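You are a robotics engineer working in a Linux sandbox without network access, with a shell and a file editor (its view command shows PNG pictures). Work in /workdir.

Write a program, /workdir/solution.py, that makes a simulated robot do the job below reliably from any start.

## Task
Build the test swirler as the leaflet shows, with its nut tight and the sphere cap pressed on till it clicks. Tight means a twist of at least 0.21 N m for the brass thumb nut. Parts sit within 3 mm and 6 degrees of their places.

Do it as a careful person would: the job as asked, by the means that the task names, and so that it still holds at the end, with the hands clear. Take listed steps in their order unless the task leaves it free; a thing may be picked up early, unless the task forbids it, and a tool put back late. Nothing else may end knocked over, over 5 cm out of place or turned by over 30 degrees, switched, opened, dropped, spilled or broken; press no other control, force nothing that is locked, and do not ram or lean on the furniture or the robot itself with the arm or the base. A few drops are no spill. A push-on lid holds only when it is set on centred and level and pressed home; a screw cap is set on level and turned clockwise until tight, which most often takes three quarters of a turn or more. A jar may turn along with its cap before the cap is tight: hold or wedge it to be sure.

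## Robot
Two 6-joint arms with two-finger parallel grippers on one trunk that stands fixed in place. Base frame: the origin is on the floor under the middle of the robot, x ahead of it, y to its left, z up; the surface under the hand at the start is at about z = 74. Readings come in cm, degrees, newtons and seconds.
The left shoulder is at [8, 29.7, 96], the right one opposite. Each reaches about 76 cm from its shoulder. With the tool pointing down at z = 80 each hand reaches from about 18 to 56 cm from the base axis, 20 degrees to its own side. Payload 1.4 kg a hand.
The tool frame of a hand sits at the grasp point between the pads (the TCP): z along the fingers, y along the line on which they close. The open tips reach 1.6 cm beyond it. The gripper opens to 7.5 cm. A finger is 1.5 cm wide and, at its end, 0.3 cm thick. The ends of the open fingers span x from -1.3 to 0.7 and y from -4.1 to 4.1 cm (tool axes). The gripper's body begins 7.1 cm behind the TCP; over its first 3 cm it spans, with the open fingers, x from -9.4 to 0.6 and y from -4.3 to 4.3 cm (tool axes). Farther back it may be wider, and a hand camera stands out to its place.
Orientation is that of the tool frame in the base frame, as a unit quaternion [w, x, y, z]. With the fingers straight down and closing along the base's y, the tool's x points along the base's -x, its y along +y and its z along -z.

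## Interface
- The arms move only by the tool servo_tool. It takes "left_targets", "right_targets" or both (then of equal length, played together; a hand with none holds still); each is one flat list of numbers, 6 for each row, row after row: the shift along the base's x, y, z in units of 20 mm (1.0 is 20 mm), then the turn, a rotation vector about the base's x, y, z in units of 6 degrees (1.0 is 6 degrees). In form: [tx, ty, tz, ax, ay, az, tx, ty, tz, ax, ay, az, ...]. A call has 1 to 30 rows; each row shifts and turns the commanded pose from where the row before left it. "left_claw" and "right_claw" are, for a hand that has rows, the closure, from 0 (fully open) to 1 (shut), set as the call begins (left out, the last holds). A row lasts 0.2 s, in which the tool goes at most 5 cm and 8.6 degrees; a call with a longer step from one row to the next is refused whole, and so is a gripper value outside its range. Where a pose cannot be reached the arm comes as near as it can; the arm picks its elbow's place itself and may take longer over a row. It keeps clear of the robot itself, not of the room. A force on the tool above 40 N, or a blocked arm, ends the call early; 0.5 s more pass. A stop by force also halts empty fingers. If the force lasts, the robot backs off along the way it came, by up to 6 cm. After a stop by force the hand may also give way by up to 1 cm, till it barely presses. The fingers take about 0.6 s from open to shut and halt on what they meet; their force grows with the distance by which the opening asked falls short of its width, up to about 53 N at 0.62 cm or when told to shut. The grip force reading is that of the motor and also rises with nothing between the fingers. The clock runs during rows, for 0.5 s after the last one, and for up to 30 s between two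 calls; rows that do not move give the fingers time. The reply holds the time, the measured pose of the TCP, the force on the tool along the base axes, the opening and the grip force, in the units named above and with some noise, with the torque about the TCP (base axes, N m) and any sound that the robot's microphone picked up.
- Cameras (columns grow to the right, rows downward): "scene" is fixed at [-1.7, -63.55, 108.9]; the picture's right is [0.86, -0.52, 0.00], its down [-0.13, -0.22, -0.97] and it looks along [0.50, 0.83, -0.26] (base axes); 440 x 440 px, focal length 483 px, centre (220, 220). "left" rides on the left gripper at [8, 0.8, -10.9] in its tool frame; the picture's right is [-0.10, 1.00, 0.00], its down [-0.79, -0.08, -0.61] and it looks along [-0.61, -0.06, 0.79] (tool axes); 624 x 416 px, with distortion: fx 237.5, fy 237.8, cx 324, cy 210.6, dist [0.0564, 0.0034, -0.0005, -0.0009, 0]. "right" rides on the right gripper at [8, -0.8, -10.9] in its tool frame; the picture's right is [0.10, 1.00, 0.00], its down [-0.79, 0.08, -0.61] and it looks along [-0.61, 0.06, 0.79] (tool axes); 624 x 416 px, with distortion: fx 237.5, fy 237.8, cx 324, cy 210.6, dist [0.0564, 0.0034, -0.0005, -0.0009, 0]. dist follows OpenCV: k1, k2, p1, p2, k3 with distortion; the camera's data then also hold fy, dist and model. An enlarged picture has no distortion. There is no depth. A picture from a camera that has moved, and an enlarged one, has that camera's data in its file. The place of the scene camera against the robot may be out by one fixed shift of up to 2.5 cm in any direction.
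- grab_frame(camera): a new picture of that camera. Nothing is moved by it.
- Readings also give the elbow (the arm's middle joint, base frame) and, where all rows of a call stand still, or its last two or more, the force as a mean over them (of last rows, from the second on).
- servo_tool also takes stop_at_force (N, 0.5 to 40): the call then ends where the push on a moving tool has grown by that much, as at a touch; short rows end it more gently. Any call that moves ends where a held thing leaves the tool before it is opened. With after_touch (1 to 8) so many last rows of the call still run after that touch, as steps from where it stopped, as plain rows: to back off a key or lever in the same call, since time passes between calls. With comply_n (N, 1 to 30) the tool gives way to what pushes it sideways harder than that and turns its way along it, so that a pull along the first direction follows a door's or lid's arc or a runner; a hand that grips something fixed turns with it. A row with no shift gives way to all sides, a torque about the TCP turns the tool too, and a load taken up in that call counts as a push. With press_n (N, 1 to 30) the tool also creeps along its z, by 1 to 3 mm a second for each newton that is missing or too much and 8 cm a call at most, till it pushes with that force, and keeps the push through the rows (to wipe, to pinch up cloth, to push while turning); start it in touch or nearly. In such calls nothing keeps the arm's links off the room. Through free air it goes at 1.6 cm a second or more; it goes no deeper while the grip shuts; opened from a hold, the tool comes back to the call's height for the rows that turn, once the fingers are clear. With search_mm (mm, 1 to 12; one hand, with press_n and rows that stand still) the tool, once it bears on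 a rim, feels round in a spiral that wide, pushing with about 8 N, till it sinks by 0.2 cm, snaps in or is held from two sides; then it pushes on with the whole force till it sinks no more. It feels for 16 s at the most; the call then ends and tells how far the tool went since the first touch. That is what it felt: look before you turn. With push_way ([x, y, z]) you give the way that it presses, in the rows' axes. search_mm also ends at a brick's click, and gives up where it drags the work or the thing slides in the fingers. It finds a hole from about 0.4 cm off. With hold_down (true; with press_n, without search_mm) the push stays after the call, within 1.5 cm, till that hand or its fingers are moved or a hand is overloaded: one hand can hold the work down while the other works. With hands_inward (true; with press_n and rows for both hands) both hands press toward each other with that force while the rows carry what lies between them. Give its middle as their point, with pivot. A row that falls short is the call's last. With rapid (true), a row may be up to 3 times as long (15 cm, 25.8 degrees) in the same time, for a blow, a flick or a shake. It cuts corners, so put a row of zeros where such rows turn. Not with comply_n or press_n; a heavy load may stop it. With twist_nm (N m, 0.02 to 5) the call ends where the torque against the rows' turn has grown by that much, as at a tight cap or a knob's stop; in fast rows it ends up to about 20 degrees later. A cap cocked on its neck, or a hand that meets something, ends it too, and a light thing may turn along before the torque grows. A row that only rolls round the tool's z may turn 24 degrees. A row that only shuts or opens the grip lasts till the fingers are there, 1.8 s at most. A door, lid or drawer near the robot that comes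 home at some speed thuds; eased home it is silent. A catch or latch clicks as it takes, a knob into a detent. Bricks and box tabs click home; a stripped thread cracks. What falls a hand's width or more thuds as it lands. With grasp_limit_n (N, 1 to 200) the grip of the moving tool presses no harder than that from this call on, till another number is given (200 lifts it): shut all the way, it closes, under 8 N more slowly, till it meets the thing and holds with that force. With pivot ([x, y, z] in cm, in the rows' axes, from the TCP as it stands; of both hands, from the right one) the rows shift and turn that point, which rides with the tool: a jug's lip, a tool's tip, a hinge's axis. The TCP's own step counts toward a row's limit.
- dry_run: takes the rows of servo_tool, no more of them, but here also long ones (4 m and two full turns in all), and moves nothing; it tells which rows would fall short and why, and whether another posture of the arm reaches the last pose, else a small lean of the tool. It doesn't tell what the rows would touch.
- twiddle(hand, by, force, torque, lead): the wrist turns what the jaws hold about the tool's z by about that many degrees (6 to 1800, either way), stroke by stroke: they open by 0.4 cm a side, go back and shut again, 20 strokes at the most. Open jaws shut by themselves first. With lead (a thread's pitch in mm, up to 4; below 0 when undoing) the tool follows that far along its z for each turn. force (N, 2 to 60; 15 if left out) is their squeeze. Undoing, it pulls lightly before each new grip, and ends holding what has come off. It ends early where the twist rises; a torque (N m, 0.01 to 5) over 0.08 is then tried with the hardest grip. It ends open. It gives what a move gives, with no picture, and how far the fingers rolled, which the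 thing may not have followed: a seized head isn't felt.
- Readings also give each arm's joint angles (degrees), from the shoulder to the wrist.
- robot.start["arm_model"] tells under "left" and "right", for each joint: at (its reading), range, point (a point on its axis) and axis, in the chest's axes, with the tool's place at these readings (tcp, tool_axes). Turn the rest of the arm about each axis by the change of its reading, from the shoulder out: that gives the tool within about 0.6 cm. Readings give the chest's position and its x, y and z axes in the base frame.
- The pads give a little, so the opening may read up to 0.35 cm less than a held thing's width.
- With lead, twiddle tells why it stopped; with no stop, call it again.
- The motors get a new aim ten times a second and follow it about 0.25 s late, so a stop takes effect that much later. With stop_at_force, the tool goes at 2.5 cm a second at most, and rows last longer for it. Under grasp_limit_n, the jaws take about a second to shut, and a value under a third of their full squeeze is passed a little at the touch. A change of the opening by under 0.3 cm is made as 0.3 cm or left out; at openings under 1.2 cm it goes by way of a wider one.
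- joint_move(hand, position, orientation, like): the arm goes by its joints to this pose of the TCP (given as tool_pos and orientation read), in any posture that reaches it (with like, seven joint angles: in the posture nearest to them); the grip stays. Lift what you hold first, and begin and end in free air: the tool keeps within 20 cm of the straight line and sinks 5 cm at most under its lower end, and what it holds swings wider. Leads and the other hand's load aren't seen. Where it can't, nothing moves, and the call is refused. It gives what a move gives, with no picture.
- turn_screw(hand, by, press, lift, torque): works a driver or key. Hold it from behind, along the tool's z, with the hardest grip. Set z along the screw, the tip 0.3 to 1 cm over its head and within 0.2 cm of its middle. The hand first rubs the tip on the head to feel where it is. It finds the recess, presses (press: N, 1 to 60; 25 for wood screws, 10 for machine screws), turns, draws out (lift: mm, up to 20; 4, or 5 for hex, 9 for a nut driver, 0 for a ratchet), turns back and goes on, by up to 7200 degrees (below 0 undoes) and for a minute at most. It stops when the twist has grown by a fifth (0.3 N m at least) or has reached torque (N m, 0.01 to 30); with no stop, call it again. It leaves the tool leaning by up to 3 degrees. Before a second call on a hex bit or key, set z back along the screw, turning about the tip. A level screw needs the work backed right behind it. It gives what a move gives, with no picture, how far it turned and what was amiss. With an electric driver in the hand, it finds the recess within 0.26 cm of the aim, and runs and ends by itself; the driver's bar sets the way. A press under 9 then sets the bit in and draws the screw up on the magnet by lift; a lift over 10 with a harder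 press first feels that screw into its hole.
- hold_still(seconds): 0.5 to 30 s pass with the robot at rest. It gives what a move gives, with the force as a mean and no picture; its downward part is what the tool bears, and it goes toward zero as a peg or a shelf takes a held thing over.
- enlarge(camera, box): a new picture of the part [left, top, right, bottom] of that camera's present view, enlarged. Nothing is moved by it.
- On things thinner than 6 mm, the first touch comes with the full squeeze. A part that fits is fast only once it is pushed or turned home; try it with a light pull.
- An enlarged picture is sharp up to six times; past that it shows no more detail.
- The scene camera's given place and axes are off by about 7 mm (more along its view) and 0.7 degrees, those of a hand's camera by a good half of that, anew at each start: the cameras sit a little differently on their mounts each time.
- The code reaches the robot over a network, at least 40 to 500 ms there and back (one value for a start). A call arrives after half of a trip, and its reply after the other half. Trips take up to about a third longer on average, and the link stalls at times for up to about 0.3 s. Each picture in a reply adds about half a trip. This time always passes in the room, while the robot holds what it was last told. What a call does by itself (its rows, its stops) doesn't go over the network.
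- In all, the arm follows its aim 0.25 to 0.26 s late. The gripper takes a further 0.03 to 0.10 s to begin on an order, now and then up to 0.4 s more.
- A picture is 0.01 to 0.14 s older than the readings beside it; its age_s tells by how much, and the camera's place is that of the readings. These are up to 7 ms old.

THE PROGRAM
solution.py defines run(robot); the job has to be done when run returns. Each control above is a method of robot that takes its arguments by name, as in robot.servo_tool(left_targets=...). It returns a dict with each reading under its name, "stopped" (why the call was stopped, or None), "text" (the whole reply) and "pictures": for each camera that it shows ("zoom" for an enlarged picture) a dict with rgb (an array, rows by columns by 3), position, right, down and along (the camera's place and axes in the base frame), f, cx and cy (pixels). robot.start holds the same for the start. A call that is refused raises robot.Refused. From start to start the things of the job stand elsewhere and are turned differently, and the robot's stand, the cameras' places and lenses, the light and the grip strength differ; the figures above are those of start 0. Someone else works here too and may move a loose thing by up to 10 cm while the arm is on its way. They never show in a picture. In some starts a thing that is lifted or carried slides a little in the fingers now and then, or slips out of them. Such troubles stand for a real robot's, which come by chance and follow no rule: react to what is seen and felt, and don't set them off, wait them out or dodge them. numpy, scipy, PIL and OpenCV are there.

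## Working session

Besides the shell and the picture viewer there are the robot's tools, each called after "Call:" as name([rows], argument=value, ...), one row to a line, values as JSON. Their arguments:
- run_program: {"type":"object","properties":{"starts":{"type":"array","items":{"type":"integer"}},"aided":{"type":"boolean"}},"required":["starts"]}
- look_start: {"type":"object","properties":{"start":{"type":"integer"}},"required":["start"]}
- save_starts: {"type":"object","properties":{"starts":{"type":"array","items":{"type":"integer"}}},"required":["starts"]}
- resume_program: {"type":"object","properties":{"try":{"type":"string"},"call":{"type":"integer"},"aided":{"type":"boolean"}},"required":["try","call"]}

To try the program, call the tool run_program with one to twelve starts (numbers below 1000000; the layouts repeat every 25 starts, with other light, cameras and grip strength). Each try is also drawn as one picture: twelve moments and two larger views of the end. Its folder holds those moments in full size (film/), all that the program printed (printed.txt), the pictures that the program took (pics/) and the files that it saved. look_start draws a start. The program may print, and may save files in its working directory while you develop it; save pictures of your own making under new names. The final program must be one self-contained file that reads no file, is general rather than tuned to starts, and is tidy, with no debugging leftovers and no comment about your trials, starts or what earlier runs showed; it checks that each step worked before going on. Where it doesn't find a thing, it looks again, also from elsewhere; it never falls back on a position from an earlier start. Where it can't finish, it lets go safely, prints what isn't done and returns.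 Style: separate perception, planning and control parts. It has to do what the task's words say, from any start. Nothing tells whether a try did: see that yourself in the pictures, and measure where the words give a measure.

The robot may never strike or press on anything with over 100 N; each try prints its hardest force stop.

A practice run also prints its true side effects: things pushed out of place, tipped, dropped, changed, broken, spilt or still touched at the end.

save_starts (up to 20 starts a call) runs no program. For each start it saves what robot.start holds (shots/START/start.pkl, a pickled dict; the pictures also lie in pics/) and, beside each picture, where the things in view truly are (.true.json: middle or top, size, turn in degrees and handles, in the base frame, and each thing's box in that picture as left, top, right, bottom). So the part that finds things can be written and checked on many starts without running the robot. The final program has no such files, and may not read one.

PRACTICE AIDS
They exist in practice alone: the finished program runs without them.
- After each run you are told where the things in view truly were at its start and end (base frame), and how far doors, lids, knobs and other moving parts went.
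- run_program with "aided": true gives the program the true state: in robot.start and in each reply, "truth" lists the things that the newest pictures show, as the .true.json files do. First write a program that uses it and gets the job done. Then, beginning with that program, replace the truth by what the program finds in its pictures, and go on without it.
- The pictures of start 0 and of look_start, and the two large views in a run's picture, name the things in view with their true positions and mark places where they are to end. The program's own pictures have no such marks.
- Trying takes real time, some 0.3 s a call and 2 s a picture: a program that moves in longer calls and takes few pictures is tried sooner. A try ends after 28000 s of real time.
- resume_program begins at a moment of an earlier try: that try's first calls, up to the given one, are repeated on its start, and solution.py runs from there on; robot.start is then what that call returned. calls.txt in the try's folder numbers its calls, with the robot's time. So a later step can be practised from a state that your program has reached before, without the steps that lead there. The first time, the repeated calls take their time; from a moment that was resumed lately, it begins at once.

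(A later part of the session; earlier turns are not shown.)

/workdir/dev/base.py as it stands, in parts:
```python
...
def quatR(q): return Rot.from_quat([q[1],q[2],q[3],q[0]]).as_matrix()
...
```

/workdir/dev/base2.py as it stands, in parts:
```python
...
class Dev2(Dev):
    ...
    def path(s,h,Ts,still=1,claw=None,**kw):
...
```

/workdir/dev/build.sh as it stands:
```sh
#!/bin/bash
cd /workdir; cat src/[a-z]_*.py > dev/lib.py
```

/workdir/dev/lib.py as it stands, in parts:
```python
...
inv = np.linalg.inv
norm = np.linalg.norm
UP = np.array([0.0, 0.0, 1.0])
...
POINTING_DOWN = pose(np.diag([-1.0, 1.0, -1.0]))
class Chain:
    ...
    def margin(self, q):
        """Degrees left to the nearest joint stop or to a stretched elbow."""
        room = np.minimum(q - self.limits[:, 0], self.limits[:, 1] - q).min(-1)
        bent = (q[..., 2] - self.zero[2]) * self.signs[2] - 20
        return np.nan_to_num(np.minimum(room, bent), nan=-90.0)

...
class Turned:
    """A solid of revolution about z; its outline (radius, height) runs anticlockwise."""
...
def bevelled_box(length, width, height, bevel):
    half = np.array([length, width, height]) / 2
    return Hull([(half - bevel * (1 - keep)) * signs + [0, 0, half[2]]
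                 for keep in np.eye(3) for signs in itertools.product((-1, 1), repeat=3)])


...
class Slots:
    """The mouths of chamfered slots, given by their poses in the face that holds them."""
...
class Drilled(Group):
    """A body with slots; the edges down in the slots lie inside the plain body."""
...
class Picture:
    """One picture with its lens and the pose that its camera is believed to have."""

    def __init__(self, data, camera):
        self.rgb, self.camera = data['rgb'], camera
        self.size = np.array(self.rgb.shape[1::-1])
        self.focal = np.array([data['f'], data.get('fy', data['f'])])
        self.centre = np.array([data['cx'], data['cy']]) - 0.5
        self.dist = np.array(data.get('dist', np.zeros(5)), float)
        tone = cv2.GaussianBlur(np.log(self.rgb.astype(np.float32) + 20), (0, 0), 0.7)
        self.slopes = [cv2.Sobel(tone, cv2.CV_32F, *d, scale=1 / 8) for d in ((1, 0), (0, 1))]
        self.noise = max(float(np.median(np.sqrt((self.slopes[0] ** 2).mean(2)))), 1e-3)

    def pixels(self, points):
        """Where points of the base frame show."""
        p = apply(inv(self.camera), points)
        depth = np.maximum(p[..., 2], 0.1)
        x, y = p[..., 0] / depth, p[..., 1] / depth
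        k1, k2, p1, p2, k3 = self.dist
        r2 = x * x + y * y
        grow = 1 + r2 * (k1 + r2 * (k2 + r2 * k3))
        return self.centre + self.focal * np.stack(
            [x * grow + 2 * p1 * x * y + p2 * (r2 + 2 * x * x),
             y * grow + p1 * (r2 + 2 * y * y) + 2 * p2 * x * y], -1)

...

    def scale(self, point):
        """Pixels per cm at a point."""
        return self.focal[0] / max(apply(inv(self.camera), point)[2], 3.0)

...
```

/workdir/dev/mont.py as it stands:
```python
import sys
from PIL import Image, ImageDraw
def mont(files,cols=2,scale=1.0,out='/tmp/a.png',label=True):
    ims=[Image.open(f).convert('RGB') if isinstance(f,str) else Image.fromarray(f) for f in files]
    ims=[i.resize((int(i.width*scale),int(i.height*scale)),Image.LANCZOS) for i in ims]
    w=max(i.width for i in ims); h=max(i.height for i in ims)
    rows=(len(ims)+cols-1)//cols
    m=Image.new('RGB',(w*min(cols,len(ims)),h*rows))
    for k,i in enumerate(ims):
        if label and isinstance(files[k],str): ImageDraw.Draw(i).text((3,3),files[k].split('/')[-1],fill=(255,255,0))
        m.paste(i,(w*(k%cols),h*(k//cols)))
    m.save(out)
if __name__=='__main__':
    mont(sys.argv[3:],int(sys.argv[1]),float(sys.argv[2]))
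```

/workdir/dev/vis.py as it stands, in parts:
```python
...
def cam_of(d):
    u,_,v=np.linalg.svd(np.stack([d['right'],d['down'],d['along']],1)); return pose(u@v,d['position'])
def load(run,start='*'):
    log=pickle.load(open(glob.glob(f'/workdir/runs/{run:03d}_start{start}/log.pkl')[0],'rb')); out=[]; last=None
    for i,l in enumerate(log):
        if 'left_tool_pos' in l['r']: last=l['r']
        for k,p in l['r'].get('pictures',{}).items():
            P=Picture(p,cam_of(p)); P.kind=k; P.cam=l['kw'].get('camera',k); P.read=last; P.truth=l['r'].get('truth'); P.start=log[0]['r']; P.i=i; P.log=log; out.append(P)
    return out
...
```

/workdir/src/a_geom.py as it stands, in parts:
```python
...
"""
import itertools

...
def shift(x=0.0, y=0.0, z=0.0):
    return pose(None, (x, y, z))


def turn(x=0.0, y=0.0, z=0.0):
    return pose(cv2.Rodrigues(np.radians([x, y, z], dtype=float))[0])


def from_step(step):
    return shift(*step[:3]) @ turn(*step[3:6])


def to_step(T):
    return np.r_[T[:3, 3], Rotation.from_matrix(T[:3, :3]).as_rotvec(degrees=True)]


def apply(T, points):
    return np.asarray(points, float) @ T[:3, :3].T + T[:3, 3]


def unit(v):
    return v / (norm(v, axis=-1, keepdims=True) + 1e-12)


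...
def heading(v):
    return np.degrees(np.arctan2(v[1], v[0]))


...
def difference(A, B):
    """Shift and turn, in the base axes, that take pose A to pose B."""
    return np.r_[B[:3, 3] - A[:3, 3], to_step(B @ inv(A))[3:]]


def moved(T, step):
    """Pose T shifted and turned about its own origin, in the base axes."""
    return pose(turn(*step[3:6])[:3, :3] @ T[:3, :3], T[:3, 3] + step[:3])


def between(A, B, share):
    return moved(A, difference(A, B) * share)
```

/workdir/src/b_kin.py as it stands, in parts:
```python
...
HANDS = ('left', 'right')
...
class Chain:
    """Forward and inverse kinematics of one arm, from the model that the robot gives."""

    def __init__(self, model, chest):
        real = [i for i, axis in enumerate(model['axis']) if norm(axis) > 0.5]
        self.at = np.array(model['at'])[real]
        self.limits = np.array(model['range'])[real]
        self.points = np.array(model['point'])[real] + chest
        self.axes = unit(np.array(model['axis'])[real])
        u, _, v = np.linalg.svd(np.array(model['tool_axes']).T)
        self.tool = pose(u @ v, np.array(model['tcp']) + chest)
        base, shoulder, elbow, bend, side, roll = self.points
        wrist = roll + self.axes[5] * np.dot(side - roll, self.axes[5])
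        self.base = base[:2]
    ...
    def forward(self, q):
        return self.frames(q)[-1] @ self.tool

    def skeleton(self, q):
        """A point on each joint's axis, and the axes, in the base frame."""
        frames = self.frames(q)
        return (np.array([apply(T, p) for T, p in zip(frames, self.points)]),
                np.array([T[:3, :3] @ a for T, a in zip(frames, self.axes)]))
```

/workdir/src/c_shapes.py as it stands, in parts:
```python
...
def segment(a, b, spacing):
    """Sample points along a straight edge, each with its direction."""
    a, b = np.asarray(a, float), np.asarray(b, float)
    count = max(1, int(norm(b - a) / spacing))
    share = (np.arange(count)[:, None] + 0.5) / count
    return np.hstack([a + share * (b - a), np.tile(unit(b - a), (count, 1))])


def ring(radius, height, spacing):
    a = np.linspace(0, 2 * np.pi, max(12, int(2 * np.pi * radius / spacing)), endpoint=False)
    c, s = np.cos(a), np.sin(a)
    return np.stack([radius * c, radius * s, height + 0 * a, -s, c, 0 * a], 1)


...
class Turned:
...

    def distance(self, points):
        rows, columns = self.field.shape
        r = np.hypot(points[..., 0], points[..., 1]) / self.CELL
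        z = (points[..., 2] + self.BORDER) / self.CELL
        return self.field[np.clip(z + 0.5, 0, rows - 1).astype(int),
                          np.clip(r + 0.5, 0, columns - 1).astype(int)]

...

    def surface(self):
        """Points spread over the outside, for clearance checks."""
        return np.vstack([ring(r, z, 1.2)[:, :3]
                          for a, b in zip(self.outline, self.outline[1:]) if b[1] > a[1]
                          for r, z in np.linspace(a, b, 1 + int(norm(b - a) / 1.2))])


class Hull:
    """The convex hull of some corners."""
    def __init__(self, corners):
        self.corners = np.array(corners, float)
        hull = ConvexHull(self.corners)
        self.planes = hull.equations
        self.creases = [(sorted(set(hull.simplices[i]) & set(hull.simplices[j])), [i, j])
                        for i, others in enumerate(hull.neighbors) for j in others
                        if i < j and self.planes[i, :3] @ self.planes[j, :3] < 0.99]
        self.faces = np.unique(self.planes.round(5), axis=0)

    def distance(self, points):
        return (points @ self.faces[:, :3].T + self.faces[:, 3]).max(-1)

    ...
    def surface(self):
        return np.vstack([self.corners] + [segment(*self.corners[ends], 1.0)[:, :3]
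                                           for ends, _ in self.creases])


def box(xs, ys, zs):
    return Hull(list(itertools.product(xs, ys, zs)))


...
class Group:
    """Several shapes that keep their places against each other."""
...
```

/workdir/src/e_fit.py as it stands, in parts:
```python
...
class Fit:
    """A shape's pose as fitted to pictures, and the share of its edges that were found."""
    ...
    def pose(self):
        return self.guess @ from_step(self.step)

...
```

```bash
cd /workdir; python3 - <<'E'
import re
s=open('src/b_kin.py').read()
old=s[s.index("    def skeleton"):]
new='''    def loads(self, q):
        """The arm's own weight as a torque (N m) about each joint."""
        frames = self.frames(q)
        points = [apply(T, p) for T, p in zip(frames, self.points)] + [apply(frames[5], self.tool[:3, 3])]
        moment, weight, torques = np.zeros(3), 0.0, np.zeros(6)
        for i in range(5, 0, -1):
            weight += self.WEIGHTS[i]
            moment += self.WEIGHTS[i] * (points[i] + points[i + 1]) / 2
            axis = frames[i][:3, :3] @ self.axes[i]
            torques[i] = np.cross(moment - weight * points[i], -UP) @ axis / 100
        return torques


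'''
s=s.replace(old,new)
s=s.replace('''from the model that the robot gives."""

''','''from the model that the robot gives."""

    WEIGHTS = (0, 14, 10, 4.5, 4, 7)

''')
open('src/b_kin.py','w').write(s)

s=open('src/c_shapes.py').read()
old=s[s.index("    def surface(self):\n        return np.vstack([self.corners]"):s.index("def box(")]
new='''    def surface(self, spacing=1.0):
        points = []
        for a, b, c in self.corners[self.triangles]:
            n = int(np.ceil(max(norm(b - a), norm(c - a), norm(c - b)) / spacing))
            points += [a + (i * (b - a) + j * (c - a)) / n
                       for i in range(n + 1) for j in range(n + 1 - i)]
        points = np.vstack([self.corners, points])
        return points[np.unique(np.round(points / spacing), axis=0, return_index=True)[1]]


'''
s=s.replace(old,new).replace("        self.planes = hull.equations\n","        self.planes, self.triangles = hull.equations, hull.simplices\n")
s=s.rstrip()+'''


class Lines:
    """Straight edges, given as pairs of ends, that are always in view."""

    def __init__(self, lines):
        self.lines = lines

    def edges(self, eye, spacing):
        return np.vstack([segment(a, b, spacing) for a, b in self.lines])


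'''
open('src/c_shapes.py','w').write(s)
E
cat > src/d_hand.py <<'E'
# =============================================================================
# The hand's shape, in the tool frame
# =============================================================================

FULL_GAP = 7.5
FINGER_SECTIONS = (  # height z, back edge x, thickness at the front and at the back
    (1.6, -0.6, 0.22, 0.22), (-1.1, -2.8, 0.70, 0.45), (-2.8, -4.75, 1.40, 0.9),
    (-4.25, -6.6, 2.00, 1.6), (-5.05, -9.5, 2.40, 2.4), (-6.5, -9.5, 2.40, 2.4))
FINGER_FRONT = 0.65
FINGER = [Hull([corner for z, back, front_thickness, back_thickness in pair
                for corner in ((FINGER_FRONT, 0, z), (FINGER_FRONT, front_thickness, z),
                               (back, 0, z), (back, back_thickness, z))])
          for pair in zip(FINGER_SECTIONS, FINGER_SECTIONS[1:])]
PALM = Group([(shape, np.eye(4)) for shape in (
    box((-9.4, 0.6), (-4.4, 4.4), (-10.1, -6.4)),
    box((-8.0, -0.8), (-3.6, 3.6), (-20.0, -10.1)),
    box((-1.0, 7.6), (-1.5, 1.5), (-13.6, -11.8)),
    box((7.6, 10.6), (-2.4, 2.4), (-13.6, -10.5)))])
FINGER_POINTS = np.vstack([FINGER[0].surface(0.5)] + [part.surface() for part in FINGER[1:]])
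PALM_POINTS = PALM.surface()
MIRROR = np.diag([1.0, -1.0, 1.0, 1.0])


def hand_shape(gap):
    fingers = [(part, side @ shift(y=gap / 2)) for part in FINGER for side in (np.eye(4), MIRROR)]
    return Group(fingers + [(PALM, np.eye(4))])


def hand_points(gap):
    finger = FINGER_POINTS + [0, gap / 2, 0]
    return np.vstack([finger, apply(MIRROR, finger), PALM_POINTS])


def finger_edges(gap):
    """The edges of the fingers that stand out in their own hand's camera."""
    lines = np.array([[(0.65, 0.22, 1.4), (0.65, 0.687, -1.2)],
                      [(0.65, 0.687, -1.2), (0.65, 2.28, -5.0)],
                      [(0.55, 0.06, 1.6), (0.55, 0.2, 1.6)],
                      [(-2.725, 0.03, -1.0), (-4.745, 0.224, -2.8)]]) + [0, gap / 2, 0]
    return Lines(np.vstack([lines, apply(MIRROR, lines)]))


E
cat > src/g_calib.py <<'E'
# =============================================================================
# Perception: where the hands and their cameras truly are
# =============================================================================

def carried_over(T):
    """Turns a small step in the frame of pose T into the same step in T's parent frame."""
    R = T[:3, :3]
    lever = np.cross(np.eye(3), T[:3, 3]) * np.pi / 180
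    return np.block([[R, lever @ R], [np.zeros((3, 3)), R]])


class Calibration:
    """A Kalman filter for the arms' joint offsets and sag and the cameras' mounts.

    It learns from pictures of the fingers and of the back plate, whose place it also tracks.
    """

    ARM_DOUBT = [2.0] * 6 + [0, 0.05, 0.1, 0.15, 0.25, 0] + [0.5] * 3 + [0.7] * 3
    PLATE = slice(36, 39)
    UNMODELLED = np.diag(np.repeat([0.06, 0.12], 3) ** 2)

    def __init__(self, chains, mounts):
        self.chains, self.mounts = chains, mounts
        self.state = np.zeros(39)
        self.spread = np.diag(np.square(self.ARM_DOUBT * 2 + [0] * 3))

    def _terms(self, hand, state):
        state = self.state if state is None else state
        return state[:36].reshape(2, 3, 6)[HANDS.index(hand)]

    def mount(self, hand, state=None):
        return self.mounts[hand] @ from_step(self._terms(hand, state)[2])

    def tool(self, hand, read, state=None):
        """The true pose of a tool that is read at the given pose."""
        chain, (offsets, sag, _) = self.chains[hand], self._terms(hand, state)
        q = chain.joints(read)
        return chain.forward(q + offsets + sag * chain.loads(q))

    def reading(self, hand, tool):
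        """The pose that is read when the tool truly has the given one."""
        chain, (offsets, sag, _) = self.chains[hand], self._terms(hand, None)
        q = chain.joints(tool) - offsets
        return chain.forward(q - sag * chain.loads(q))

    def joints(self, hand, tools):
        """The joint readings, sag aside, for a stack of true poses."""
        return self.chains[hand].joints(tools) - self._terms(hand, None)[0]

    def camera(self, hand, read, state=None):
        return self.tool(hand, read, state) @ self.mount(hand, state)

    def plate(self, state=None):
        x, y, yaw = (self.state if state is None else state)[self.PLATE]
        return shift(x, y, TABLE) @ turn(z=yaw)

    def put_plate(self, T):
        """Forgets where the plate was; it is now near the given pose."""
        self.state[self.PLATE] = T[0, 3], T[1, 3], heading(T[:3, 0])
        self.spread[self.PLATE, :] = self.spread[:, self.PLATE] = 0
        self.spread[self.PLATE, self.PLATE] = np.diag(np.square([5.0, 5.0, 20.0]))

    def learn_fingers(self, hand, seen, information):
        """seen: the tool's pose in the camera's frame."""
        return self._update(lambda state: inv(self.mount(hand, state)), seen, information)

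    def learn_plate(self, hand, read, seen, information):
        """seen: the plate's pose in the camera's frame."""
        return self._update(lambda state: inv(self.camera(hand, read, state)) @ self.plate(state),
                            seen, information)

    def _update(self, expected, seen, information):
        """Takes the sighting in, unless it is too far from what was expected."""
        from_camera = carried_over(inv(seen))
        noise = inv(information + 1e-4 * np.eye(6)) + from_camera @ self.UNMODELLED @ from_camera.T
        state = self.state
        for _ in range(2):
            miss = [to_step(inv(expected(state + d)) @ seen)
                    for d in np.vstack([np.zeros(39), 1e-3 * np.eye(39)])]
            H = (miss[0] - np.array(miss[1:])).T / 1e-3
            innovation = miss[0] + H @ (state - self.state)
            weight = inv(H @ self.spread @ H.T + noise)
            gain = self.spread @ H.T @ weight
            state = self.state + gain @ innovation
        self.surprise = innovation @ weight @ innovation
        if self.surprise > 50:
            return False
        self.state, self.spread = state, self.spread - gain @ H @ self.spread
        return True


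E
cat > src/e_kit.py <<'E'
TABLE = 74.0
E
git init -q . 2>/dev/null; mv src/e_fit.py src/f_fit.py; bash dev/build.sh
cat > /tmp/t1.py <<'E'
import sys; sys.path.insert(0,'/workdir/dev')
from vis import *
import time
c=pickle.load(open('/workdir/dev/calib.pkl','rb')); print(c[0][0].keys())
for s in (0,2,8):
    P=load(6,s); st=P[0].start
    chains={h:Chain(st['arm_model'][h],np.array(st['chest position'])) for h in HANDS}
    mounts={h:inv(pose(quatR(st[h+'_orientation']),st[h+'_tool_pos']))@cam_of(st['pictures'][h]) for h in HANDS}
    cal=Calibration(chains,mounts)
    for h in HANDS:
        fp=[p for p in P if p.i>258 and p.kind=='zoom' and p.cam==h]
        for p in (fp[1],fp[2]):
            p.camera=cal.mount(h); t=time.time()
            f=Fit([p],finger_edges(p.read[h+'_finger_gap']),np.eye(4),[.5]*3+[.7]*3 if p is fp[1] else [.1]*3+[.5]*3)
            ok=cal.learn_fingers(h,inv(p.camera)@f.pose,f.information)
            print(s,h,round(f.support,2),f.count,f.step,ok,round(cal.surprise,1),cal._terms(h,None)[2],round(time.time()-t,2))
E
python3 /tmp/t1.py
```

```text
dict_keys(['h', 'cam', 'T', 'T0', 'sup', 'info', 'q', 'qprev', 'ch', 'read', 'start'])
0 left 0.93 132 [-0.38  -0.018 -0.668  0.236  0.146  0.416] True 3.0 [-0.107 -0.721  0.292 -0.093  0.383 -0.142] 0.06
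0 left 0.91 162 [ 0.076  0.006 -0.104  0.031  0.107  0.137] True 1.9 [-0.123 -0.738  0.346 -0.173  0.452 -0.189] 0.06
0 right 0.94 149 [-0.244  0.122  0.028 -0.308 -0.206 -0.513] True 0.9 [ 0.018 -0.128 -0.174  0.221 -0.477  0.199] 0.06
0 right 0.92 183 [ 0.036 -0.001 -0.037 -0.021  0.038 -0.098] True 0.4 [ 0.029 -0.13  -0.154  0.195 -0.526  0.234] 0.06
2 left 0.9 157 [ 0.478 -0.227 -0.03   0.483  0.338  0.343] True 1.6 [ 0.137  0.273  0.292 -0.265  0.556  0.05 ] 0.07
2 left 0.84 195 [ 0.081  0.007 -0.087 -0.081  0.06   0.128] True 1.9 [ 0.134  0.269  0.341 -0.315  0.571 -0.029] 0.06
2 right 0.97 144 [ 0.473 -0.348 -0.697  0.196 -0.484 -0.317] True 4.0 [0.288 0.071 0.846 0.414 0.025 0.369] 0.06
2 right 0.93 182 [ 0.089 -0.011 -0.123 -0.011 -0.043 -0.083] True 2.2 [ 0.298  0.072  0.909  0.412 -0.012  0.406] 0.06
8 left 0.9 161 [-0.334  0.156  0.669 -0.314  0.705  0.377] True 3.6 [-0.185 -0.013 -0.712 -0.662  0.019 -0.416] 0.07
8 left 0.84 188 [ 0.052  0.004 -0.035 -0.066  0.218  0.05 ] True 1.1 [-0.183 -0.034 -0.685 -0.785  0.012 -0.452] 0.06
8 right 0.96 143 [-0.049  0.116 -0.339 -0.008  0.22  -0.131] True 0.7 [-0.088 -0.297  0.227 -0.19  -0.091  0.079] 0.06
8 right 0.91 182 [ 0.055 -0.001 -0.056  0.027  0.123 -0.002] True 0.9 [-0.092 -0.31   0.26  -0.27  -0.084  0.084] 0.06
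```

```bash
cd /workdir; cat > /tmp/t1.py <<'E'
import sys; sys.path.insert(0,'/workdir/dev')
from vis import *
import time
D={s:load(6,s) for s in (0,2,8)}
c=pickle.load(open('/workdir/dev/calib.pkl','rb'))
for eps in (0,.02,.04):
  steps=[]; he=[]
  for s in (0,2,8):
    P=D[s]; st=P[0].start
    chains={h:Chain(st['arm_model'][h],np.array(st['chest position'])) for h in HANDS}
    mounts={h:inv(pose(quatR(st[h+'_orientation']),st[h+'_tool_pos']))@cam_of(st['pictures'][h]) for h in HANDS}
    cal=Calibration(chains,mounts)
    for h in HANDS:
        fp=[p for p in P if p.i>258 and p.kind=='zoom' and p.cam==h]
        for p in (fp[1],fp[2]):
            p.camera=cal.mount(h)
            f=Fit([p],finger_edges(p.read[h+'_finger_gap']+2*eps),np.eye(4),[.5]*3+[.7]*3 if p is fp[1] else [.1]*3+[.5]*3)
            ok=cal.learn_fingers(h,inv(p.camera)@f.pose,f.information)
        steps.append(f.step)
    m0={h:cal._terms(h,None)[2].copy() for h in HANDS}
    obs=[o for o in c[s] if o['sup']>.6][1:]
    sur=[];err=[]
    for k,o in enumerate(obs):
        h=o['h']; read=o['cam']@inv(mounts[h]); seen=inv(o['cam'])@o['T']
        T=cal.camera(h,read)@seen
        if k==0: cal.put_plate(T)
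        e=to_step(inv(cal.plate())@T); seen=seen@turn(z=-40*round(e[5]/40)); e=to_step(inv(cal.plate())@cal.camera(h,read)@seen)
        cal.learn_plate(h,read,seen,o['info']); sur.append(cal.surprise); err.append(e)
    err=np.array(err)
    if eps==.02:
        print(s,np.round(sur).astype(int)); print(' rms after 8',err[8:34].std(0),'plate',cal.state[36:],[t['centre'] for t in P[100 if len(P)>100 else -30].truth or [] if 'plate' in t['name']])
        print(cal.state[:36].reshape(6,6))
    he+=[cal._terms(h,None)[2]-m0[h] for h in HANDS]
  print(eps,np.mean(steps,0),np.mean(he,0),np.std(he,0))
E
python3 /tmp/t1.py
```

```text
0 [ 0.065  0.001 -0.074 -0.02   0.084  0.022] [-0.016 -0.017 -0.164  0.269 -0.025  0.002] [0.046 0.077 0.056 0.05  0.083 0.038]
0 [ 0  7  4  8  7  5  6  3  3  3  3  9  4  3  3  3  4  4  2  5  2  2  2  2  1  3  1  2  4  1 10  1  1  4  2  1  2  9 11  5 12  5  6  5  9 14  7  6 10  6 10  9  5  7  6  5
 11  5  6]
 rms after 8 [0.033 0.085 0.058 0.115 0.089 0.115] plate [  45.183   13.171 -176.687] [[44.6, 13.3, 80.8]]
[[-0.111 -0.713  0.353 -1.343  0.339  1.751]
 [ 0.     0.032  0.001  0.288  0.215  0.   ]
 [-0.234 -0.632  0.185  0.177  0.362 -0.111]
 [-0.1   -0.821  1.228 -1.794  0.747  1.074]
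 [ 0.     0.036 -0.044  0.163  0.126  0.   ]
 [ 0.046 -0.036 -0.351  0.406 -0.534  0.214]]
2 [ 1  6 21  5  4  8  5  4  3  4  5  4  3  4  7 13  5  6  4  6  6  5  2  6  1  9  3  2  9  4  9  5  6  6 12  3 12 10 11 12 22 16 13  6  5  3  8 13 31  5 13  4 25 15 15 15
 11  6  7]
 rms after 8 [0.079 0.076 0.074 0.115 0.13  0.16 ] plate [ 45.086  13.015 -74.612] [[45.4, 12.8, 80.8]]
[[ 0.126 -0.431  0.195  0.48   1.196 -1.346]
 [ 0.     0.032  0.011  0.299 -0.136  0.   ]
 [ 0.109  0.219  0.123 -0.062  0.396 -0.055]
 [ 0.798  0.832  0.709  0.868  1.745 -1.795]
 [ 0.    -0.008 -0.222  0.253  0.083  0.   ]
 [ 0.303 -0.013  0.755  0.675 -0.018  0.407]]
8 [ 0  7 14  9 11 11  4  2 14  7  7  5  6  6  2  4  8  5  8  4 11  5  9  5  8  3  3 14  4  3 11 18 21  9  4  5  5 12 11  7  5  5 13  4  7 24  4 17  9  4  5 10  6  6  4  5
  8  6]
 rms after 8 [0.135 0.092 0.098 0.072 0.174 0.152] plate [49.805  6.123 85.213] [[49.9, 7.2, 80.8]]
[[ 1.526 -0.485  0.075 -1.191  0.797 -0.07 ]
 [ 0.     0.039 -0.016  0.285 -0.371  0.   ]
 [-0.268 -0.061 -0.957 -0.567  0.262 -0.744]
 [-0.434  0.601 -1.407  2.58   2.289 -3.674]
 [ 0.     0.002  0.18   0.182  0.188  0.   ]
 [-0.023 -0.359  0.095  0.044 -0.109  0.235]]
0.02 [ 0.028 -0.005 -0.03  -0.064  0.06  -0.083] [-0.015 -0.002 -0.087  0.277 -0.041 -0.003] [0.044 0.078 0.09  0.122 0.111 0.046]
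0.04 [ 0.017 -0.003 -0.015 -0.03   0.062  0.033] [-0.007  0.013 -0.016  0.324 -0.096 -0.02 ] [0.047 0.082 0.09  0.156 0.08  0.056]
```

```bash
cd /workdir; python3 - <<'E'
s=open('src/d_hand.py').read()
old=s[s.index("    lines = np.array([[(0.65"):s.index("    return Lines(")]
new='''    lines = np.array([[(0.714, 0.26, 1.44), (0.70, 0.727, -1.16)],
                      [(0.70, 0.727, -1.16), (0.68, 2.32, -4.96)],
                      [(0.615, 0.10, 1.64), (0.615, 0.24, 1.64)],
                      [(-2.673, 0.07, -0.944), (-4.70, 0.264, -2.73)]]) + [0, gap / 2, 0]
'''
s=s.replace(old,new).replace("FINGER_FRONT = 0.65","FINGER_FRONT = 0.7").replace("(1.6, -0.6, 0.22, 0.22), (-1.1, -2.8, 0.70, 0.45)","(1.62, -0.56, 0.25, 0.25), (-1.1, -2.8, 0.73, 0.5)")
s=s.replace('''PALM_POINTS = PALM.surface()
''','''PALM_POINTS = PALM.surface()
HAND_MARGINS = np.r_[np.tile(np.interp(FINGER_POINTS[:, 2], (-4, 0), (0.4, 0)), 2),
                     np.full(len(PALM_POINTS), 0.7)]
''')
s=s.replace("PALM_POINTS = PALM.surface()","PALM_POINTS = PALM.surface(1.3)")
open('src/d_hand.py','w').write(s)
s=open('src/c_shapes.py').read()
s=s.replace('''    def surface(self):
        """Points spread over the outside, for clearance checks."""
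        return np.vstack([ring(r, z, 1.2)[:, :3]
                          for a, b in zip(self.outline, self.outline[1:]) if b[1] > a[1]
                          for r, z in np.linspace(a, b, 1 + int(norm(b - a) / 1.2))])
''','''    def surface(self, spacing=1.0):
        """Points spread over the surface, for clearance checks."""
        return np.vstack([ring(r, z, spacing)[:, :3]
                          for a, b in zip(self.outline, self.outline[1:])
                          for r, z in np.linspace(a, b, 1 + int(norm(b - a) / spacing), False)])
''')
s=s.replace('''    def surface(self):
        return np.vstack([apply(T, s.surface()) for s, T, _ in self.members])''','''    def surface(self, spacing=1.0):
        return np.vstack([apply(T, s.surface(spacing)) for s, T, _ in self.members])''')
old=s[s.index("    def distance(self, points):\n        return np.full"):s.index("    def edges(self, eye, spacing):\n        found = []\n        for T in self.poses")]
s=s.replace(old,"")
s=s.replace('''
    def surface(self):
        return np.zeros((0, 3))
''','')
open('src/c_shapes.py','w').write(s)
E
bash dev/build.sh; python3 - <<'E'
import sys; sys.path.insert(0,'/workdir/dev')
from vis import *
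print(len(FINGER_POINTS),len(PALM_POINTS))
import json
for s in range(12):
    th={}
    for c in ('scene','left','right'):
        for t in json.load(open(f'/workdir/shots/{s}/pics/000_{c}.true.json'))['things']: th[(t['name'],tuple(t['centre']))]=t
    v=[t for t in th.values() if t['name']=='swirler vane']
    p=np.array([t['centre'] for t in v]); T=shift(*p.mean(0))@turn(z=v[0]['yaw'])
    l=apply(inv(T),p)[:,:2]; print(s,[(round(a,1),round(b,1)) for a,b in sorted(l.tolist(),key=lambda r:(round(r[0]/3),r[1]))])
print(sorted(set(k[0] for k in th)))
E
```

```text
279 470
0 [(-3.0, -6.8), (-3.0, -3.0), (-3.0, 0.9), (-3.0, 4.7), (-3.0, 8.4), (3.8, -6.8), (3.7, -2.9), (3.8, 0.9), (3.8, 4.6)]
1 [(-3.1, -6.8), (-3.0, -3.0), (-3.0, 0.9), (-3.0, 4.7), (-3.0, 8.4), (3.8, -6.7), (3.7, -3.0), (3.8, 0.8), (3.8, 4.6)]
2 [(-3.0, -6.7), (-3.0, -3.0), (-3.0, 0.8), (-3.1, 4.6), (-3.1, 8.5), (3.8, -6.7), (3.8, -2.9), (3.8, 0.8), (3.8, 4.6)]
3 [(-3.0, -6.8), (-3.0, -3.0), (-3.0, 0.8), (-3.1, 4.6), (-3.1, 8.4), (3.8, -6.7), (3.8, -2.9), (3.8, 0.9), (3.7, 4.7)]
4 [(-3.1, -6.8), (-3.1, -3.0), (-3.0, 0.8), (-3.0, 4.6), (-3.0, 8.4), (3.7, -6.7), (3.8, -2.9), (3.8, 0.8), (3.8, 4.6)]
5 [(-3.1, -6.8), (-3.0, -3.0), (-3.0, 0.8), (-3.0, 4.6), (-2.9, 8.4), (3.7, -6.7), (3.8, -2.9), (3.8, 0.9), (3.8, 4.7)]
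6 [(-3.0, -6.7), (-3.0, -2.9), (-3.0, 0.9), (-3.0, 4.7), (-3.0, 8.5), (3.8, -6.8), (3.8, -3.0), (3.8, 0.8), (3.8, 4.6)]
7 [(-3.1, -6.8), (-3.0, -3.0), (-3.0, 0.9), (-3.1, 4.7), (-3.0, 8.4), (3.8, -6.8), (3.8, -2.9), (3.8, 0.9), (3.8, 4.6)]
8 [(-3.0, -6.8), (-3.0, -3.0), (-3.1, 0.8), (-3.0, 4.6), (-3.0, 8.5), (3.8, -6.7), (3.8, -2.9), (3.8, 0.8), (3.7, 4.6)]
9 [(-3.0, -6.7), (-3.0, -3.0), (-3.0, 0.8), (-3.0, 4.6), (-3.1, 8.4), (3.8, -6.8), (3.8, -2.9), (3.8, 0.9), (3.7, 4.7)]
10 [(-3.1, -6.7), (-3.0, -2.9), (-3.0, 0.9), (-3.0, 4.7), (-3.0, 8.5), (3.7, -6.8), (3.8, -3.0), (3.8, 0.8), (3.8, 4.6)]
11 [(-3.1, -6.7), (-3.0, -2.9), (-3.0, 0.9), (-3.0, 4.7), (-2.9, 8.5), (3.7, -6.8), (3.8, -3.0), (3.8, 0.8), (3.8, 4.6)]
['brass thumb nut', 'clamp collar', 'neck plug', 'sphere cap', 'swirler back plate', 'swirler hub', 'swirler shroud', 'swirler vane']
```

```bash
cd /workdir; cat > src/e_kit.py <<'E'
# =============================================================================
# The kit: each part's shape, how it can be held, and where it belongs on the plate
# =============================================================================

TABLE = 74.0
PAD = 1.0  # a part is held this far beyond the TCP, near the fingertips
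TILTS = (0, 15, -15, 25, -25, 35, 42, 48)
SPINS = [turn(z=a) for a in range(0, 360, 15)]

Grip = namedtuple('Grip', 'pose width cost')  # pose: the tool's, in the part's frame


class Kind:
    """What all parts of one sort share. A part's frame lies in the middle of its foot."""

    def __init__(self, name, colour, shape, holds=(), seats=(), travel=0.0,
                 spins=SPINS, reversible=False, tilts=TILTS):
        """holds: (width, height, turn about z, cost). travel: the guided way into the seat."""
        self.name, self.colour, self.shape = name, colour, shape
        self.seats, self.travel, self.spins = seats, travel, spins
        self.points = shape.surface()
        self.height = self.points[:, 2].max()
        self.radius = norm(self.points[:, :2], axis=1).max()
        self.middle = UP * self.height / 2
        self.reach = norm(self.points - self.middle, axis=1).max()
        flip = shift(z=self.height) @ turn(y=180)
        self.symmetries = np.array(spins + [S @ flip for S in spins if reversible])
        self.grips = []
        for (width, height, spin, cost), tilt in itertools.product(holds, tilts):
            held = shift(z=height) @ turn(z=spin) @ turn(y=-tilt) @ POINTING_DOWN @ shift(z=-PAD)
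            if (shape.distance(apply(held, hand_points(width + 0.4))) - HAND_MARGINS).min() > 0.08:
                self.grips.append(Grip(held, width, cost))


def bored(outside, bore, bevel=0.1):
    """A turned part with a chamfered hole right through it."""
    top = outside[-1][1]
    return Turned([(bore + bevel, 0), *outside, (bore + bevel, top), (bore, top - bevel), (bore, bevel)])


PLATE_TOP, ROD_TOP, SLOT_FLOOR = 1.4, 13.56, 0.4
SLOTS = [turn(z=40 * k) @ shift(4.705, 0, PLATE_TOP) @ turn(z=30) for k in range(9)]
RACK_SLOTS = [shift(x, 3.8 * k, PLATE_TOP) for x in (-3.4, 3.4) for k in range(-2, 3)][:9]
SUNK = shift(z=SLOT_FLOOR - PLATE_TOP)

PLATE = Kind('back plate', 'dark', Drilled(
    Turned([(0, 0), (7, 0), (7, PLATE_TOP - 0.05), (6.95, PLATE_TOP), (0.4, PLATE_TOP),
            (0.4, ROD_TOP - 0.1), (0.3, ROD_TOP), (0, ROD_TOP)], unmarked=(4,)),
    Slots(SLOTS, 3.655, 0.55, 0.1)),
    holds=[(0.8, 8.8, 0, 0), (0.8, 10.5, 0, 0.3)])
RACK = Kind('rack', 'blue', Drilled(box((-6.8, 6.8), (-10.2, 10.2), (0, PLATE_TOP)),
                                    Slots(RACK_SLOTS, 3.8, 0.7, 0.1)))
HUB = Kind('hub', 'red', bored([(2.2, 0), (2.2, 0.4), (1.45, 0.4), (1.45, 0.8), (1.0, 0.8), (1.0, 5.4)], 0.44),
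           holds=[(2.0, 4.7, 0, 0), (2.0, 5.1, 0, 0.5), (2.0, 4.0, 0, 0)],
           seats=[shift(z=PLATE_TOP)], travel=ROD_TOP - PLATE_TOP)
VANE = Kind('vane', 'light', bevelled_box(3.6, 0.5, 4.2, 0.09),
            holds=[(width, height, spin, cost + extra)
                   for width, spin, cost in ((0.5, 0, 0), (3.6, 90, 0))
                   for height, extra in ((2.8, 0), (3.5, 0.4))],
            seats=[S @ SUNK for S in SLOTS], travel=PLATE_TOP - SLOT_FLOOR,
            spins=[turn(), turn(z=180)], reversible=True)
SHROUD = Kind('shroud', 'light', bored([(6.85, 0), (6.85, 0.8), (2.4, 0.8), (2.4, 4.0)], 2.0),
              holds=[(4.8, 2.4, 0, 0), (4.8, 3.2, 0, 0.3)], seats=[shift(z=4.4)], travel=ROD_TOP - 4.4)
PLUG = Kind('neck plug', 'blue', bored([(1.95, 0), (1.95, 0.7), (2.6, 0.7), (2.6, 1.1), (1.1, 1.1), (1.1, 2.3)], 0.44),
            holds=[(2.2, 1.9, 0, 0), (2.2, 2.15, 0, 0.3)], seats=[shift(z=7.7)], travel=ROD_TOP - 7.7)
COLLAR = Kind('collar', 'black', bored([(1.1, 0), (1.1, 0.8)], 0.44),
              holds=[(2.2, 0.77, 0, 0), (2.2, 1.0, 0, 0.3)], seats=[shift(z=10)], travel=ROD_TOP - 10,
              reversible=True)
NUT = Kind('nut', 'brass', bored([(1.5, 0), (1.5, 1.5)], 0.42),
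           holds=[(3.0, 0.9, 0, 0), (3.0, 1.2, 0, 0.3)], seats=[shift(z=ROD_TOP - 0.1)], travel=0.1,
           reversible=True)
BALL = [(np.cos(a), 2.2 + np.sin(a)) for a in np.radians(np.arange(-60, 91, 15))]
CAP = Kind('sphere cap', 'light', Turned([(0.5, 0), (0.9, 0), (0.9, 1.3), *BALL, (0, 1.0), (0.4, 1.0), (0.4, 0.1)],
                                         unmarked=range(3, 17)),
           holds=[(2.0, 2.2, 0, 0)], seats=[shift(z=ROD_TOP - 1.0)], travel=1.0,
           tilts=(0, 45, 55, 65, 75, -55, -65))


class Thing:
    """One part, and where it is believed to be."""

    def __init__(self, kind, place):
        self.kind, self.pose = kind, place

    @property
    def middle(self):
        return apply(self.pose, self.kind.middle)


E
sed -i 's/^import itertools$/import itertools\nfrom collections import namedtuple/' src/a_geom.py
cat > src/m_control.py <<'E'
# =============================================================================
# Control: one arm, moved in true poses
# =============================================================================

def pose_read(readings, hand):
    w, x, y, z = readings[hand + '_orientation']
    return pose(Rotation.from_quat([x, y, z, w]).as_matrix(), readings[hand + '_tool_pos'])


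def camera_read(data):
    u, _, v = np.linalg.svd(np.stack([data['right'], data['down'], data['along']], 1))
    return pose(u @ v, data['position'])


class Arm:
    ROW_UNITS = np.array([2, 2, 2, 6, 6, 6])

    def __init__(self, robot, hand, calibration):
        self.robot, self.hand, self.calibration = robot, hand, calibration
        self.reply = robot.start
        self.load, self.in_hand = None, None

    @property
    def tool(self):
        return self.calibration.tool(self.hand, pose_read(self.reply, self.hand))

    @property
    def gap(self):
        return self.reply[self.hand + '_finger_gap']

    def call(self, name, **arguments):
        self.reply = getattr(self.robot, name)(**arguments)
        if self.load is not None:
            self.load.pose = self.tool @ self.in_hand
        return self.reply

    def follow(self, tools, rest=0, gap=None, **options):
        """Runs through the poses, a row each. Tells whether it got to the end."""
        reads = [pose_read(self.reply, self.hand)] + [self.calibration.reading(self.hand, T) for T in tools]
        rows = [difference(A, B) / self.ROW_UNITS for A, B in zip(reads, reads[1:])] + [np.zeros(6)] * rest
        if gap is not None:
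            options[self.hand + '_claw'] = float(np.clip(1 - gap / FULL_GAP, 0, 1))
        for first in range(0, len(rows), 30):
            options[self.hand + '_targets'] = np.ravel(rows[first:first + 30]).tolist()
            if self.call('servo_tool', **options)['stopped']:
                return False
        return True

    def glide(self, goal, stride=2.0, **options):
        return self.follow(straight(self.tool, goal, stride), **options)

    def settle(self, goal, tolerance=0.04):
        """Works off the joints' lag."""
        for _ in range(4):
            miss = difference(self.tool, goal)
            if norm(miss[:3]) < tolerance and norm(miss[3:]) < 8 * tolerance:
                return
            self.glide(goal, 1.0)

    def open(self, gap):
        self.load = None
        self.follow([], rest=3, gap=gap)

    def shut(self, force=200):
        self.follow([], rest=6, gap=0, grasp_limit_n=force)

    def picture(self, points=None):
        """A picture from this hand's camera: whole, or enlarged round some points."""
        if points is None:
            data = self.robot.grab_frame(camera=self.hand)['pictures'][self.hand]
        else:
            whole = Picture(self.robot.start['pictures'][self.hand], self.tool @ self.calibration.mount(self.hand))
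            data = self.robot.enlarge(camera=self.hand, box=whole.frame_round(points))['pictures']['zoom']
        read = camera_read(data) @ inv(self.calibration.mounts[self.hand])
        return Picture(data, self.calibration.camera(self.hand, read), read)


E
cat > src/k_plan.py <<'E'
# =============================================================================
# Planning: clearance, routes, and how to take a part from one place to another
# =============================================================================

def straight(A, B, stride=2.0):
    """Poses along the straight line from A to B, without A."""
    step = difference(A, B)
    count = int(np.ceil(max(norm(step[:3]) / stride, norm(step[3:]) / 7, 1e-6)))
    return [moved(A, step * k / count) for k in range(1, count + 1)]


def raised(T, height):
    return shift(z=height) @ T


class World:
    """The things on the table, as obstacles."""

    FAR = 3.0

    def __init__(self):
        self.things = []

    def all(self, kind):
        return [thing for thing in self.things if thing.kind is kind]

    def distance(self, points, without=()):
        """From each point to the nearest thing, up to FAR."""
        flat = points.reshape(-1, 3)
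        nearest = np.full(len(flat), self.FAR)
        for thing in self.things:
            if thing not in without:
                near = np.flatnonzero(((flat - thing.middle) ** 2).sum(1) < (thing.kind.reach + self.FAR) ** 2)
                if len(near):
                    found = thing.kind.shape.distance(apply(inv(thing.pose), flat[near]))
                    nearest[near] = np.minimum(nearest[near], found)
        return nearest.reshape(points.shape[:-1])

    def clearance(self, tools, points, margins=0.0, without=()):
        """For each tool pose: the room between its points and the things, and the table."""
        tools = np.asarray(tools)
        spread = points @ tools[:, :3, :3].transpose(0, 2, 1) + tools[:, None, :3, 3]
        return ((self.distance(spread, without) - margins).min(1),
                (spread[..., 2] - TABLE - margins).min(1))


class Planner:
    JOINT_ROOM = 3.0

    def __init__(self, world, calibration):
        self.world, self.calibration = world, calibration
        self.random = np.random.default_rng(0)

    def joint_room(self, hand, tools):
        return self.calibration.chains[hand].margin(self.calibration.joints(hand, tools))

    def sweep(self, hand, A, B):
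        """Poses on the way from A to B with all joints turning evenly, without A."""
        chain = self.calibration.chains[hand]
        q0, q1 = chain.joints(A), chain.joints(B)
        fine = [chain.forward(q) for q in np.linspace(q0, q1, 5)]
        steps = np.array([difference(a, b) for a, b in zip(fine, fine[1:])])
        count = int(np.ceil(4 * max(norm(steps[:, :3], axis=1).max() / 2.5,
                                    norm(steps[:, 3:], axis=1).max() / 7, 1e-6)))
        return [chain.forward(q) for q in np.linspace(q0, q1, count + 1)[1:-1]] + [B]

    def lifted(self, hand, T, height):
        """T brought up to a height, and drawn in toward the arm's base as far as that needs."""
        T = raised(T, max(height - T[2, 3], 0))
        inward = np.r_[unit(self.calibration.chains[hand].base - T[:2, 3]), 0]
        for back in range(0, 16):
            drawn = shift(*(back * inward)) @ T
            if self.joint_room(hand, drawn) > 1:
                return drawn
        return None

    def route(self, hand, start, goal, points, margins, without=()):
        """A free way between two poses, as low as the things allow; None if there is none."""
        def room(tools):
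            return np.minimum(*self.world.clearance(tools, points, margins, without))

        ends = room([start, goal])

        def way(corners):
            if any(T is None for T in corners):
                return None
            tools = [T for A, B in zip(corners, corners[1:]) if norm(difference(A, B)) > 1e-3
                     for T in self.sweep(hand, A, B)] or [goal]
            fine = np.array([T for A, B in zip([start] + tools, tools) for T in (between(A, B, 0.5), B)])
            away = np.stack([norm(fine[:, :3, 3] - T[:3, 3], axis=1) for T in (start, goal)], 1)
            needed = np.minimum((ends - 0.2 + 0.1 * away).min(1), 1.5)
            return tools if (room(fine) >= needed).all() else None

        low = max(start[2, 3], goal[2, 3])
        for height in low + np.array([0, 2, 4, 7, 10, 13, 16]):
            found = way([start, self.lifted(hand, start, height), self.lifted(hand, goal, height), goal])
            if found:
                return found
        for _ in range(60):
            height = low + self.random.uniform(0, 14)
            detour = moved(between(start, goal, self.random.uniform()),
                           self.random.normal(size=6) * [8, 8, 0, 8, 8, 30])
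            found = way([start, *(self.lifted(hand, T, height) for T in (start, detour, goal)), goal])
            if found:
                return found
        return None


E
python3 - <<'E'
s=open('/workdir/src/f_fit.py').read()
old=s[s.index("    def __init__(self, data, camera):"):s.index("    def pixels(self")]
new='''    def __init__(self, data, camera, read=None):
        """read: the tool's pose as the motors gave it."""
        self.rgb, self.camera, self.read = data['rgb'], camera, read
        self.size = np.array(self.rgb.shape[1::-1])
        self.focal = np.array([data['f'], data.get('fy', data['f'])])
        self.centre = np.array([data['cx'], data['cy']]) - 0.5
        self.dist = np.array(data.get('dist', np.zeros(5)), float)

    @cached_property
    def slopes(self):
        tone = cv2.GaussianBlur(np.log(self.rgb.astype(np.float32) + 20), (0, 0), 0.7)
        return [cv2.Sobel(tone, cv2.CV_32F, *d, scale=1 / 8) for d in ((1, 0), (0, 1))]

    @cached_property
    def noise(self):
        return max(float(np.median(np.sqrt((self.slopes[0] ** 2).mean(2)))), 1e-3)

'''
s=s.replace(old,new)
s=s.replace('''    def scale(self, point):''','''    def frame_round(self, points):
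        """A box of the picture's proportions that holds the points."""
        pixels = np.clip(self.pixels(points), 0, self.size)
        low, high = pixels.min(0), pixels.max(0)
        size = self.size * np.clip(((high - low) / self.size).max(), 1 / 5, 0.7)
        corner = np.clip((low + high - size) / 2, 0, self.size - size)
        return [int(v) for v in (*corner, *(corner + size))]

    def scale(self, point):''')
open('/workdir/src/f_fit.py','w').write(s)
s=open('/workdir/src/a_geom.py').read()
s=s.replace("from collections import namedtuple\n","from collections import namedtuple\nfrom functools import cached_property\n")
open('/workdir/src/a_geom.py','w').write(s)
E
bash dev/build.sh; cd dev; time python3 -c "
from lib import *
for k in (PLATE,HUB,VANE,SHROUD,PLUG,COLLAR,NUT,CAP): print(k.name,len(k.grips),len(k.points))"
```

```text
back plate 7 662
hub 24 230
vane 32 25
shroud 16 461
neck plug 9 176
collar 16 60
nut 16 84
sphere cap 7 228
real	0m0.663s
user	0m0.716s
sys	0m0.103s
```

```bash
cd /workdir; cat >> src/k_plan.py <<'E'
def aimed(eye, target, facing):
    """A tool pose whose camera, at eye, sees the target clear of the fingers."""
    z = unit(np.subtract(target, eye))
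    y = unit(np.cross(z, turn(z=facing)[:3, :3] @ [-1, 0, 0]))
    return pose(np.stack([np.cross(y, z), y, z], 1), eye) @ turn(y=16) @ shift(-8, 0, 10.9)


E
cat > dev/exp.py <<'E'
from lib import *
import lib, pickle
np.set_printoptions(precision=2,suppress=True,linewidth=170)
NAMES={'plate':PLATE,'hub':HUB,'vane':VANE,'shroud':SHROUD,'plug':PLUG,'collar':COLLAR,'nut':NUT,'cap':CAP}
def truth_pose(t):
    k=NAMES[t['name'].split()[-1]]
    return k, shift(*t['centre'])@turn(z=t['yaw'])@turn(y=t['tilt'])@shift(z=-k.height/2)
class Spy:
    def __init__(s,robot): s.r=robot; s.start=robot.start; s.Refused=robot.Refused; s.log=[]; s.truth=robot.start.get('truth'); s.n=0
    def __getattr__(s,name):
        def f(**kw):
            r=getattr(s.r,name)(**kw); s.n+=1; s.truth=r.get('truth',s.truth); s.log.append((name,kw,r)); return r
        return f
class Exp:
    def __init__(s,robot,state=None):
        s.robot=robot=Spy(robot); st=robot.start
        if state: 
            s.cal,s.world,s.start=state; s.arms={h:Arm(robot,h,s.cal) for h in HANDS}; robot.start=s.start
        else:
            chains={h:Chain(st['arm_model'][h],np.array(st['chest position'])) for h in HANDS}
            s.cal=Calibration(chains,{h:inv(pose_read(st,h))@camera_read(st['pictures'][h]) for h in HANDS})
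            s.arms={h:Arm(robot,h,s.cal) for h in HANDS}; s.world=World(); s.start=st
        s.plan=Planner(s.world,s.cal); s.pics=[]; s.shots=[]
    def save(s,fn='state.pkl'): pickle.dump((s.cal,s.world,s.start),open(fn,'wb')); print('saved at call',s.robot.n)
    def dump(s):
        for p in s.pics+[x[0] for x in s.shots]: p.__dict__.pop('slopes',None)
        pickle.dump(dict(pics=s.pics,shots=s.shots,cal=s.cal,truth=s.robot.truth,log=[(n,k,{a:b for a,b in r.items() if a!='pictures'}) for n,k,r in s.robot.log]),open('dump.pkl','wb'))
    def go(s,h,T,without=()):
        a=s.arms[h]; pts,m=hand_points(a.gap),HAND_MARGINS
        if a.load is not None:
            pts=np.vstack([pts,apply(a.in_hand,a.load.kind.points)]); m=np.r_[m,np.zeros(len(a.load.kind.points))]; without=(*without,a.load)
        way=s.plan.route(h,a.tool,T,pts,m,without)
        if way is None: print('no route'); return False
        ok=a.follow(way)
        if not ok: print('stopped',a.reply['stopped'])
        return ok
    def covers(s,h,thing):
        a=s.arms[h]
        return Group([(hand_shape(a.gap),a.tool)]+[(t.kind.shape,t.pose) for t in s.world.things if t is not thing and norm(t.middle-thing.middle)<t.kind.reach+thing.kind.reach+5])
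    def shot(s,h,thing,slack):
        P=apply(thing.pose,thing.kind.points); P=P+unit(P-thing.middle)*slack
        return s.arms[h].picture(P)
    def fingers(s,h):
        a=s.arms[h]
        for gap,d in ((5.5,[.5]*3+[.7]*3),(2.8,[.1]*3+[.5]*3)):
            a.open(gap); p=a.picture(apply(a.tool,[[0,y,z] for y in(-4.5,4.5) for z in (3,-3)])); p.camera=s.cal.mount(h)
            f=Fit([p],finger_edges(a.gap),np.eye(4),d); print(h,'fingers',round(f.support,2),s.cal.learn_fingers(h,inv(p.camera)@f.pose,f.information),round(s.cal.surprise),end='; ')
    def sight(s,h,rough=False,first=False):
        plate=s.world.all(PLATE)[0]; p=s.shot(h,plate,4 if rough else 1); cov=s.covers(h,plate)
        f=max((Fit([p],PLATE.shape,plate.pose@turn(z=a),[2,2,1,2.5,2.5,4] if rough else [.5,.5,.5,1,1,1.5],cov) for a in ((-15,-5,5,15) if rough else (0,))),key=lambda f:f.support)
        if f.support<.55:
            print('weak %.2f'%f.support,end='; '); return s.sight(h,True,first) if not rough else False
        if first: s.cal.put_plate(f.pose)
        ok=s.cal.learn_plate(h,p.read,inv(p.camera)@f.pose,f.information); plate.pose=s.cal.plate()
        print('%.2f/%d%s'%(f.support,s.cal.surprise,'' if ok else 'X'),end=' '); return ok
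    def park(s,h): s.go(h,shift(25,30 if h=='left' else -30,98)@POINTING_DOWN)
    def whole(s,h):
        p=s.arms[h].picture(); p.hand=h; p.gap=s.arms[h].gap; p.truth=s.robot.truth; s.pics.append(p)
    def calibrate(s):
        k,T=truth_pose([t for t in s.robot.truth if 'plate' in t['name']][0]); plate=Thing(k,T); s.world.things.append(plate); first=True
        s.park('right'); rng=np.random.default_rng(0)
        for h,side in (('left',1),('right',-1)):
            s.fingers(h); s.arms[h].open(7.5); base=s.cal.chains[h].base; views=[]
            for _ in range(3000):
                eye=np.r_[rng.uniform(22,50),rng.uniform(-25,25),rng.uniform(100,112)]
                T=aimed(eye,plate.pose[:3,3],heading(plate.pose[:2,3]-base)+rng.uniform(-100,100))
                pts=apply(T,hand_points(7.5))
                if s.plan.joint_room(h,T)>8 and pts[:,2].min()>90 and pts[:,0].max()<60 and abs(pts[:,1]).max()<36 and norm(eye-plate.middle)<42: views.append(T)
                if len(views)>=60: break
            q=s.cal.joints(h,np.array(views)); q=q/[1,1,1,1,1,3]; pick=[int(np.argmin(norm(q-q.mean(0),axis=1)))]
            while len(pick)<7: pick.append(int(np.argmax(norm(q[:,None]-q[pick],axis=2).min(1))))
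            pick=pick[:1]+sorted(pick[1:],key=lambda i:q[i,5])
            for n,i in enumerate(pick):
                s.go(h,views[i]); 
                if s.sight(h,n<3,first): first=False
                s.whole(h)
            for eye,tg in (((24,26,110),(36,34,74)),((36,26,110),(58,36,74)),((28,8,110),(36,4,74))):
                T=aimed(np.array(eye)*[1,side,1],np.array(tg)*[1,side,1],0)
                if s.plan.joint_room(h,T)>3: s.go(h,T); s.whole(h)
                else: print('unreach',eye)
            s.park(h); print()
        for t in s.robot.truth:
            k,T=truth_pose(t)
            if k is PLATE: corr=plate.pose@turn(z=40*round((t['yaw']-heading(plate.pose[:3,0]))/40))@inv(T); print('frame',to_step(corr@T)[[0,1,5]],to_step(T)[[0,1,5]])
        s.corr=corr
    def seed(s,truth):
        for t in truth:
            k,T=truth_pose(t)
            if k is not PLATE: s.world.things.append(Thing(k,s.corr@T))
        v=s.world.all(VANE); R=v[0].pose.copy(); R[:3,3]=np.mean([t.pose[:3,3] for t in v],0); R[2,3]=74
        s.world.things.append(Thing(RACK,R@shift(.378,.844)))
E
cat > solution.py <<'E'
import sys; sys.path.insert(0,'/workdir/dev')
from exp import *
def run(robot):
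    e=Exp(robot); e.calibrate()
    seen={}
    for t in robot.start['truth']+[t for p in e.pics for t in p.truth]:
        if t['name']!='swirler vane': seen[t['name']]=t
        else: seen[tuple(np.round(t['centre'],0))]=t
    print(len(seen)); e.seed(seen.values()); e.save(); e.dump()
E
bash dev/build.sh
```

```text
(no output)
```

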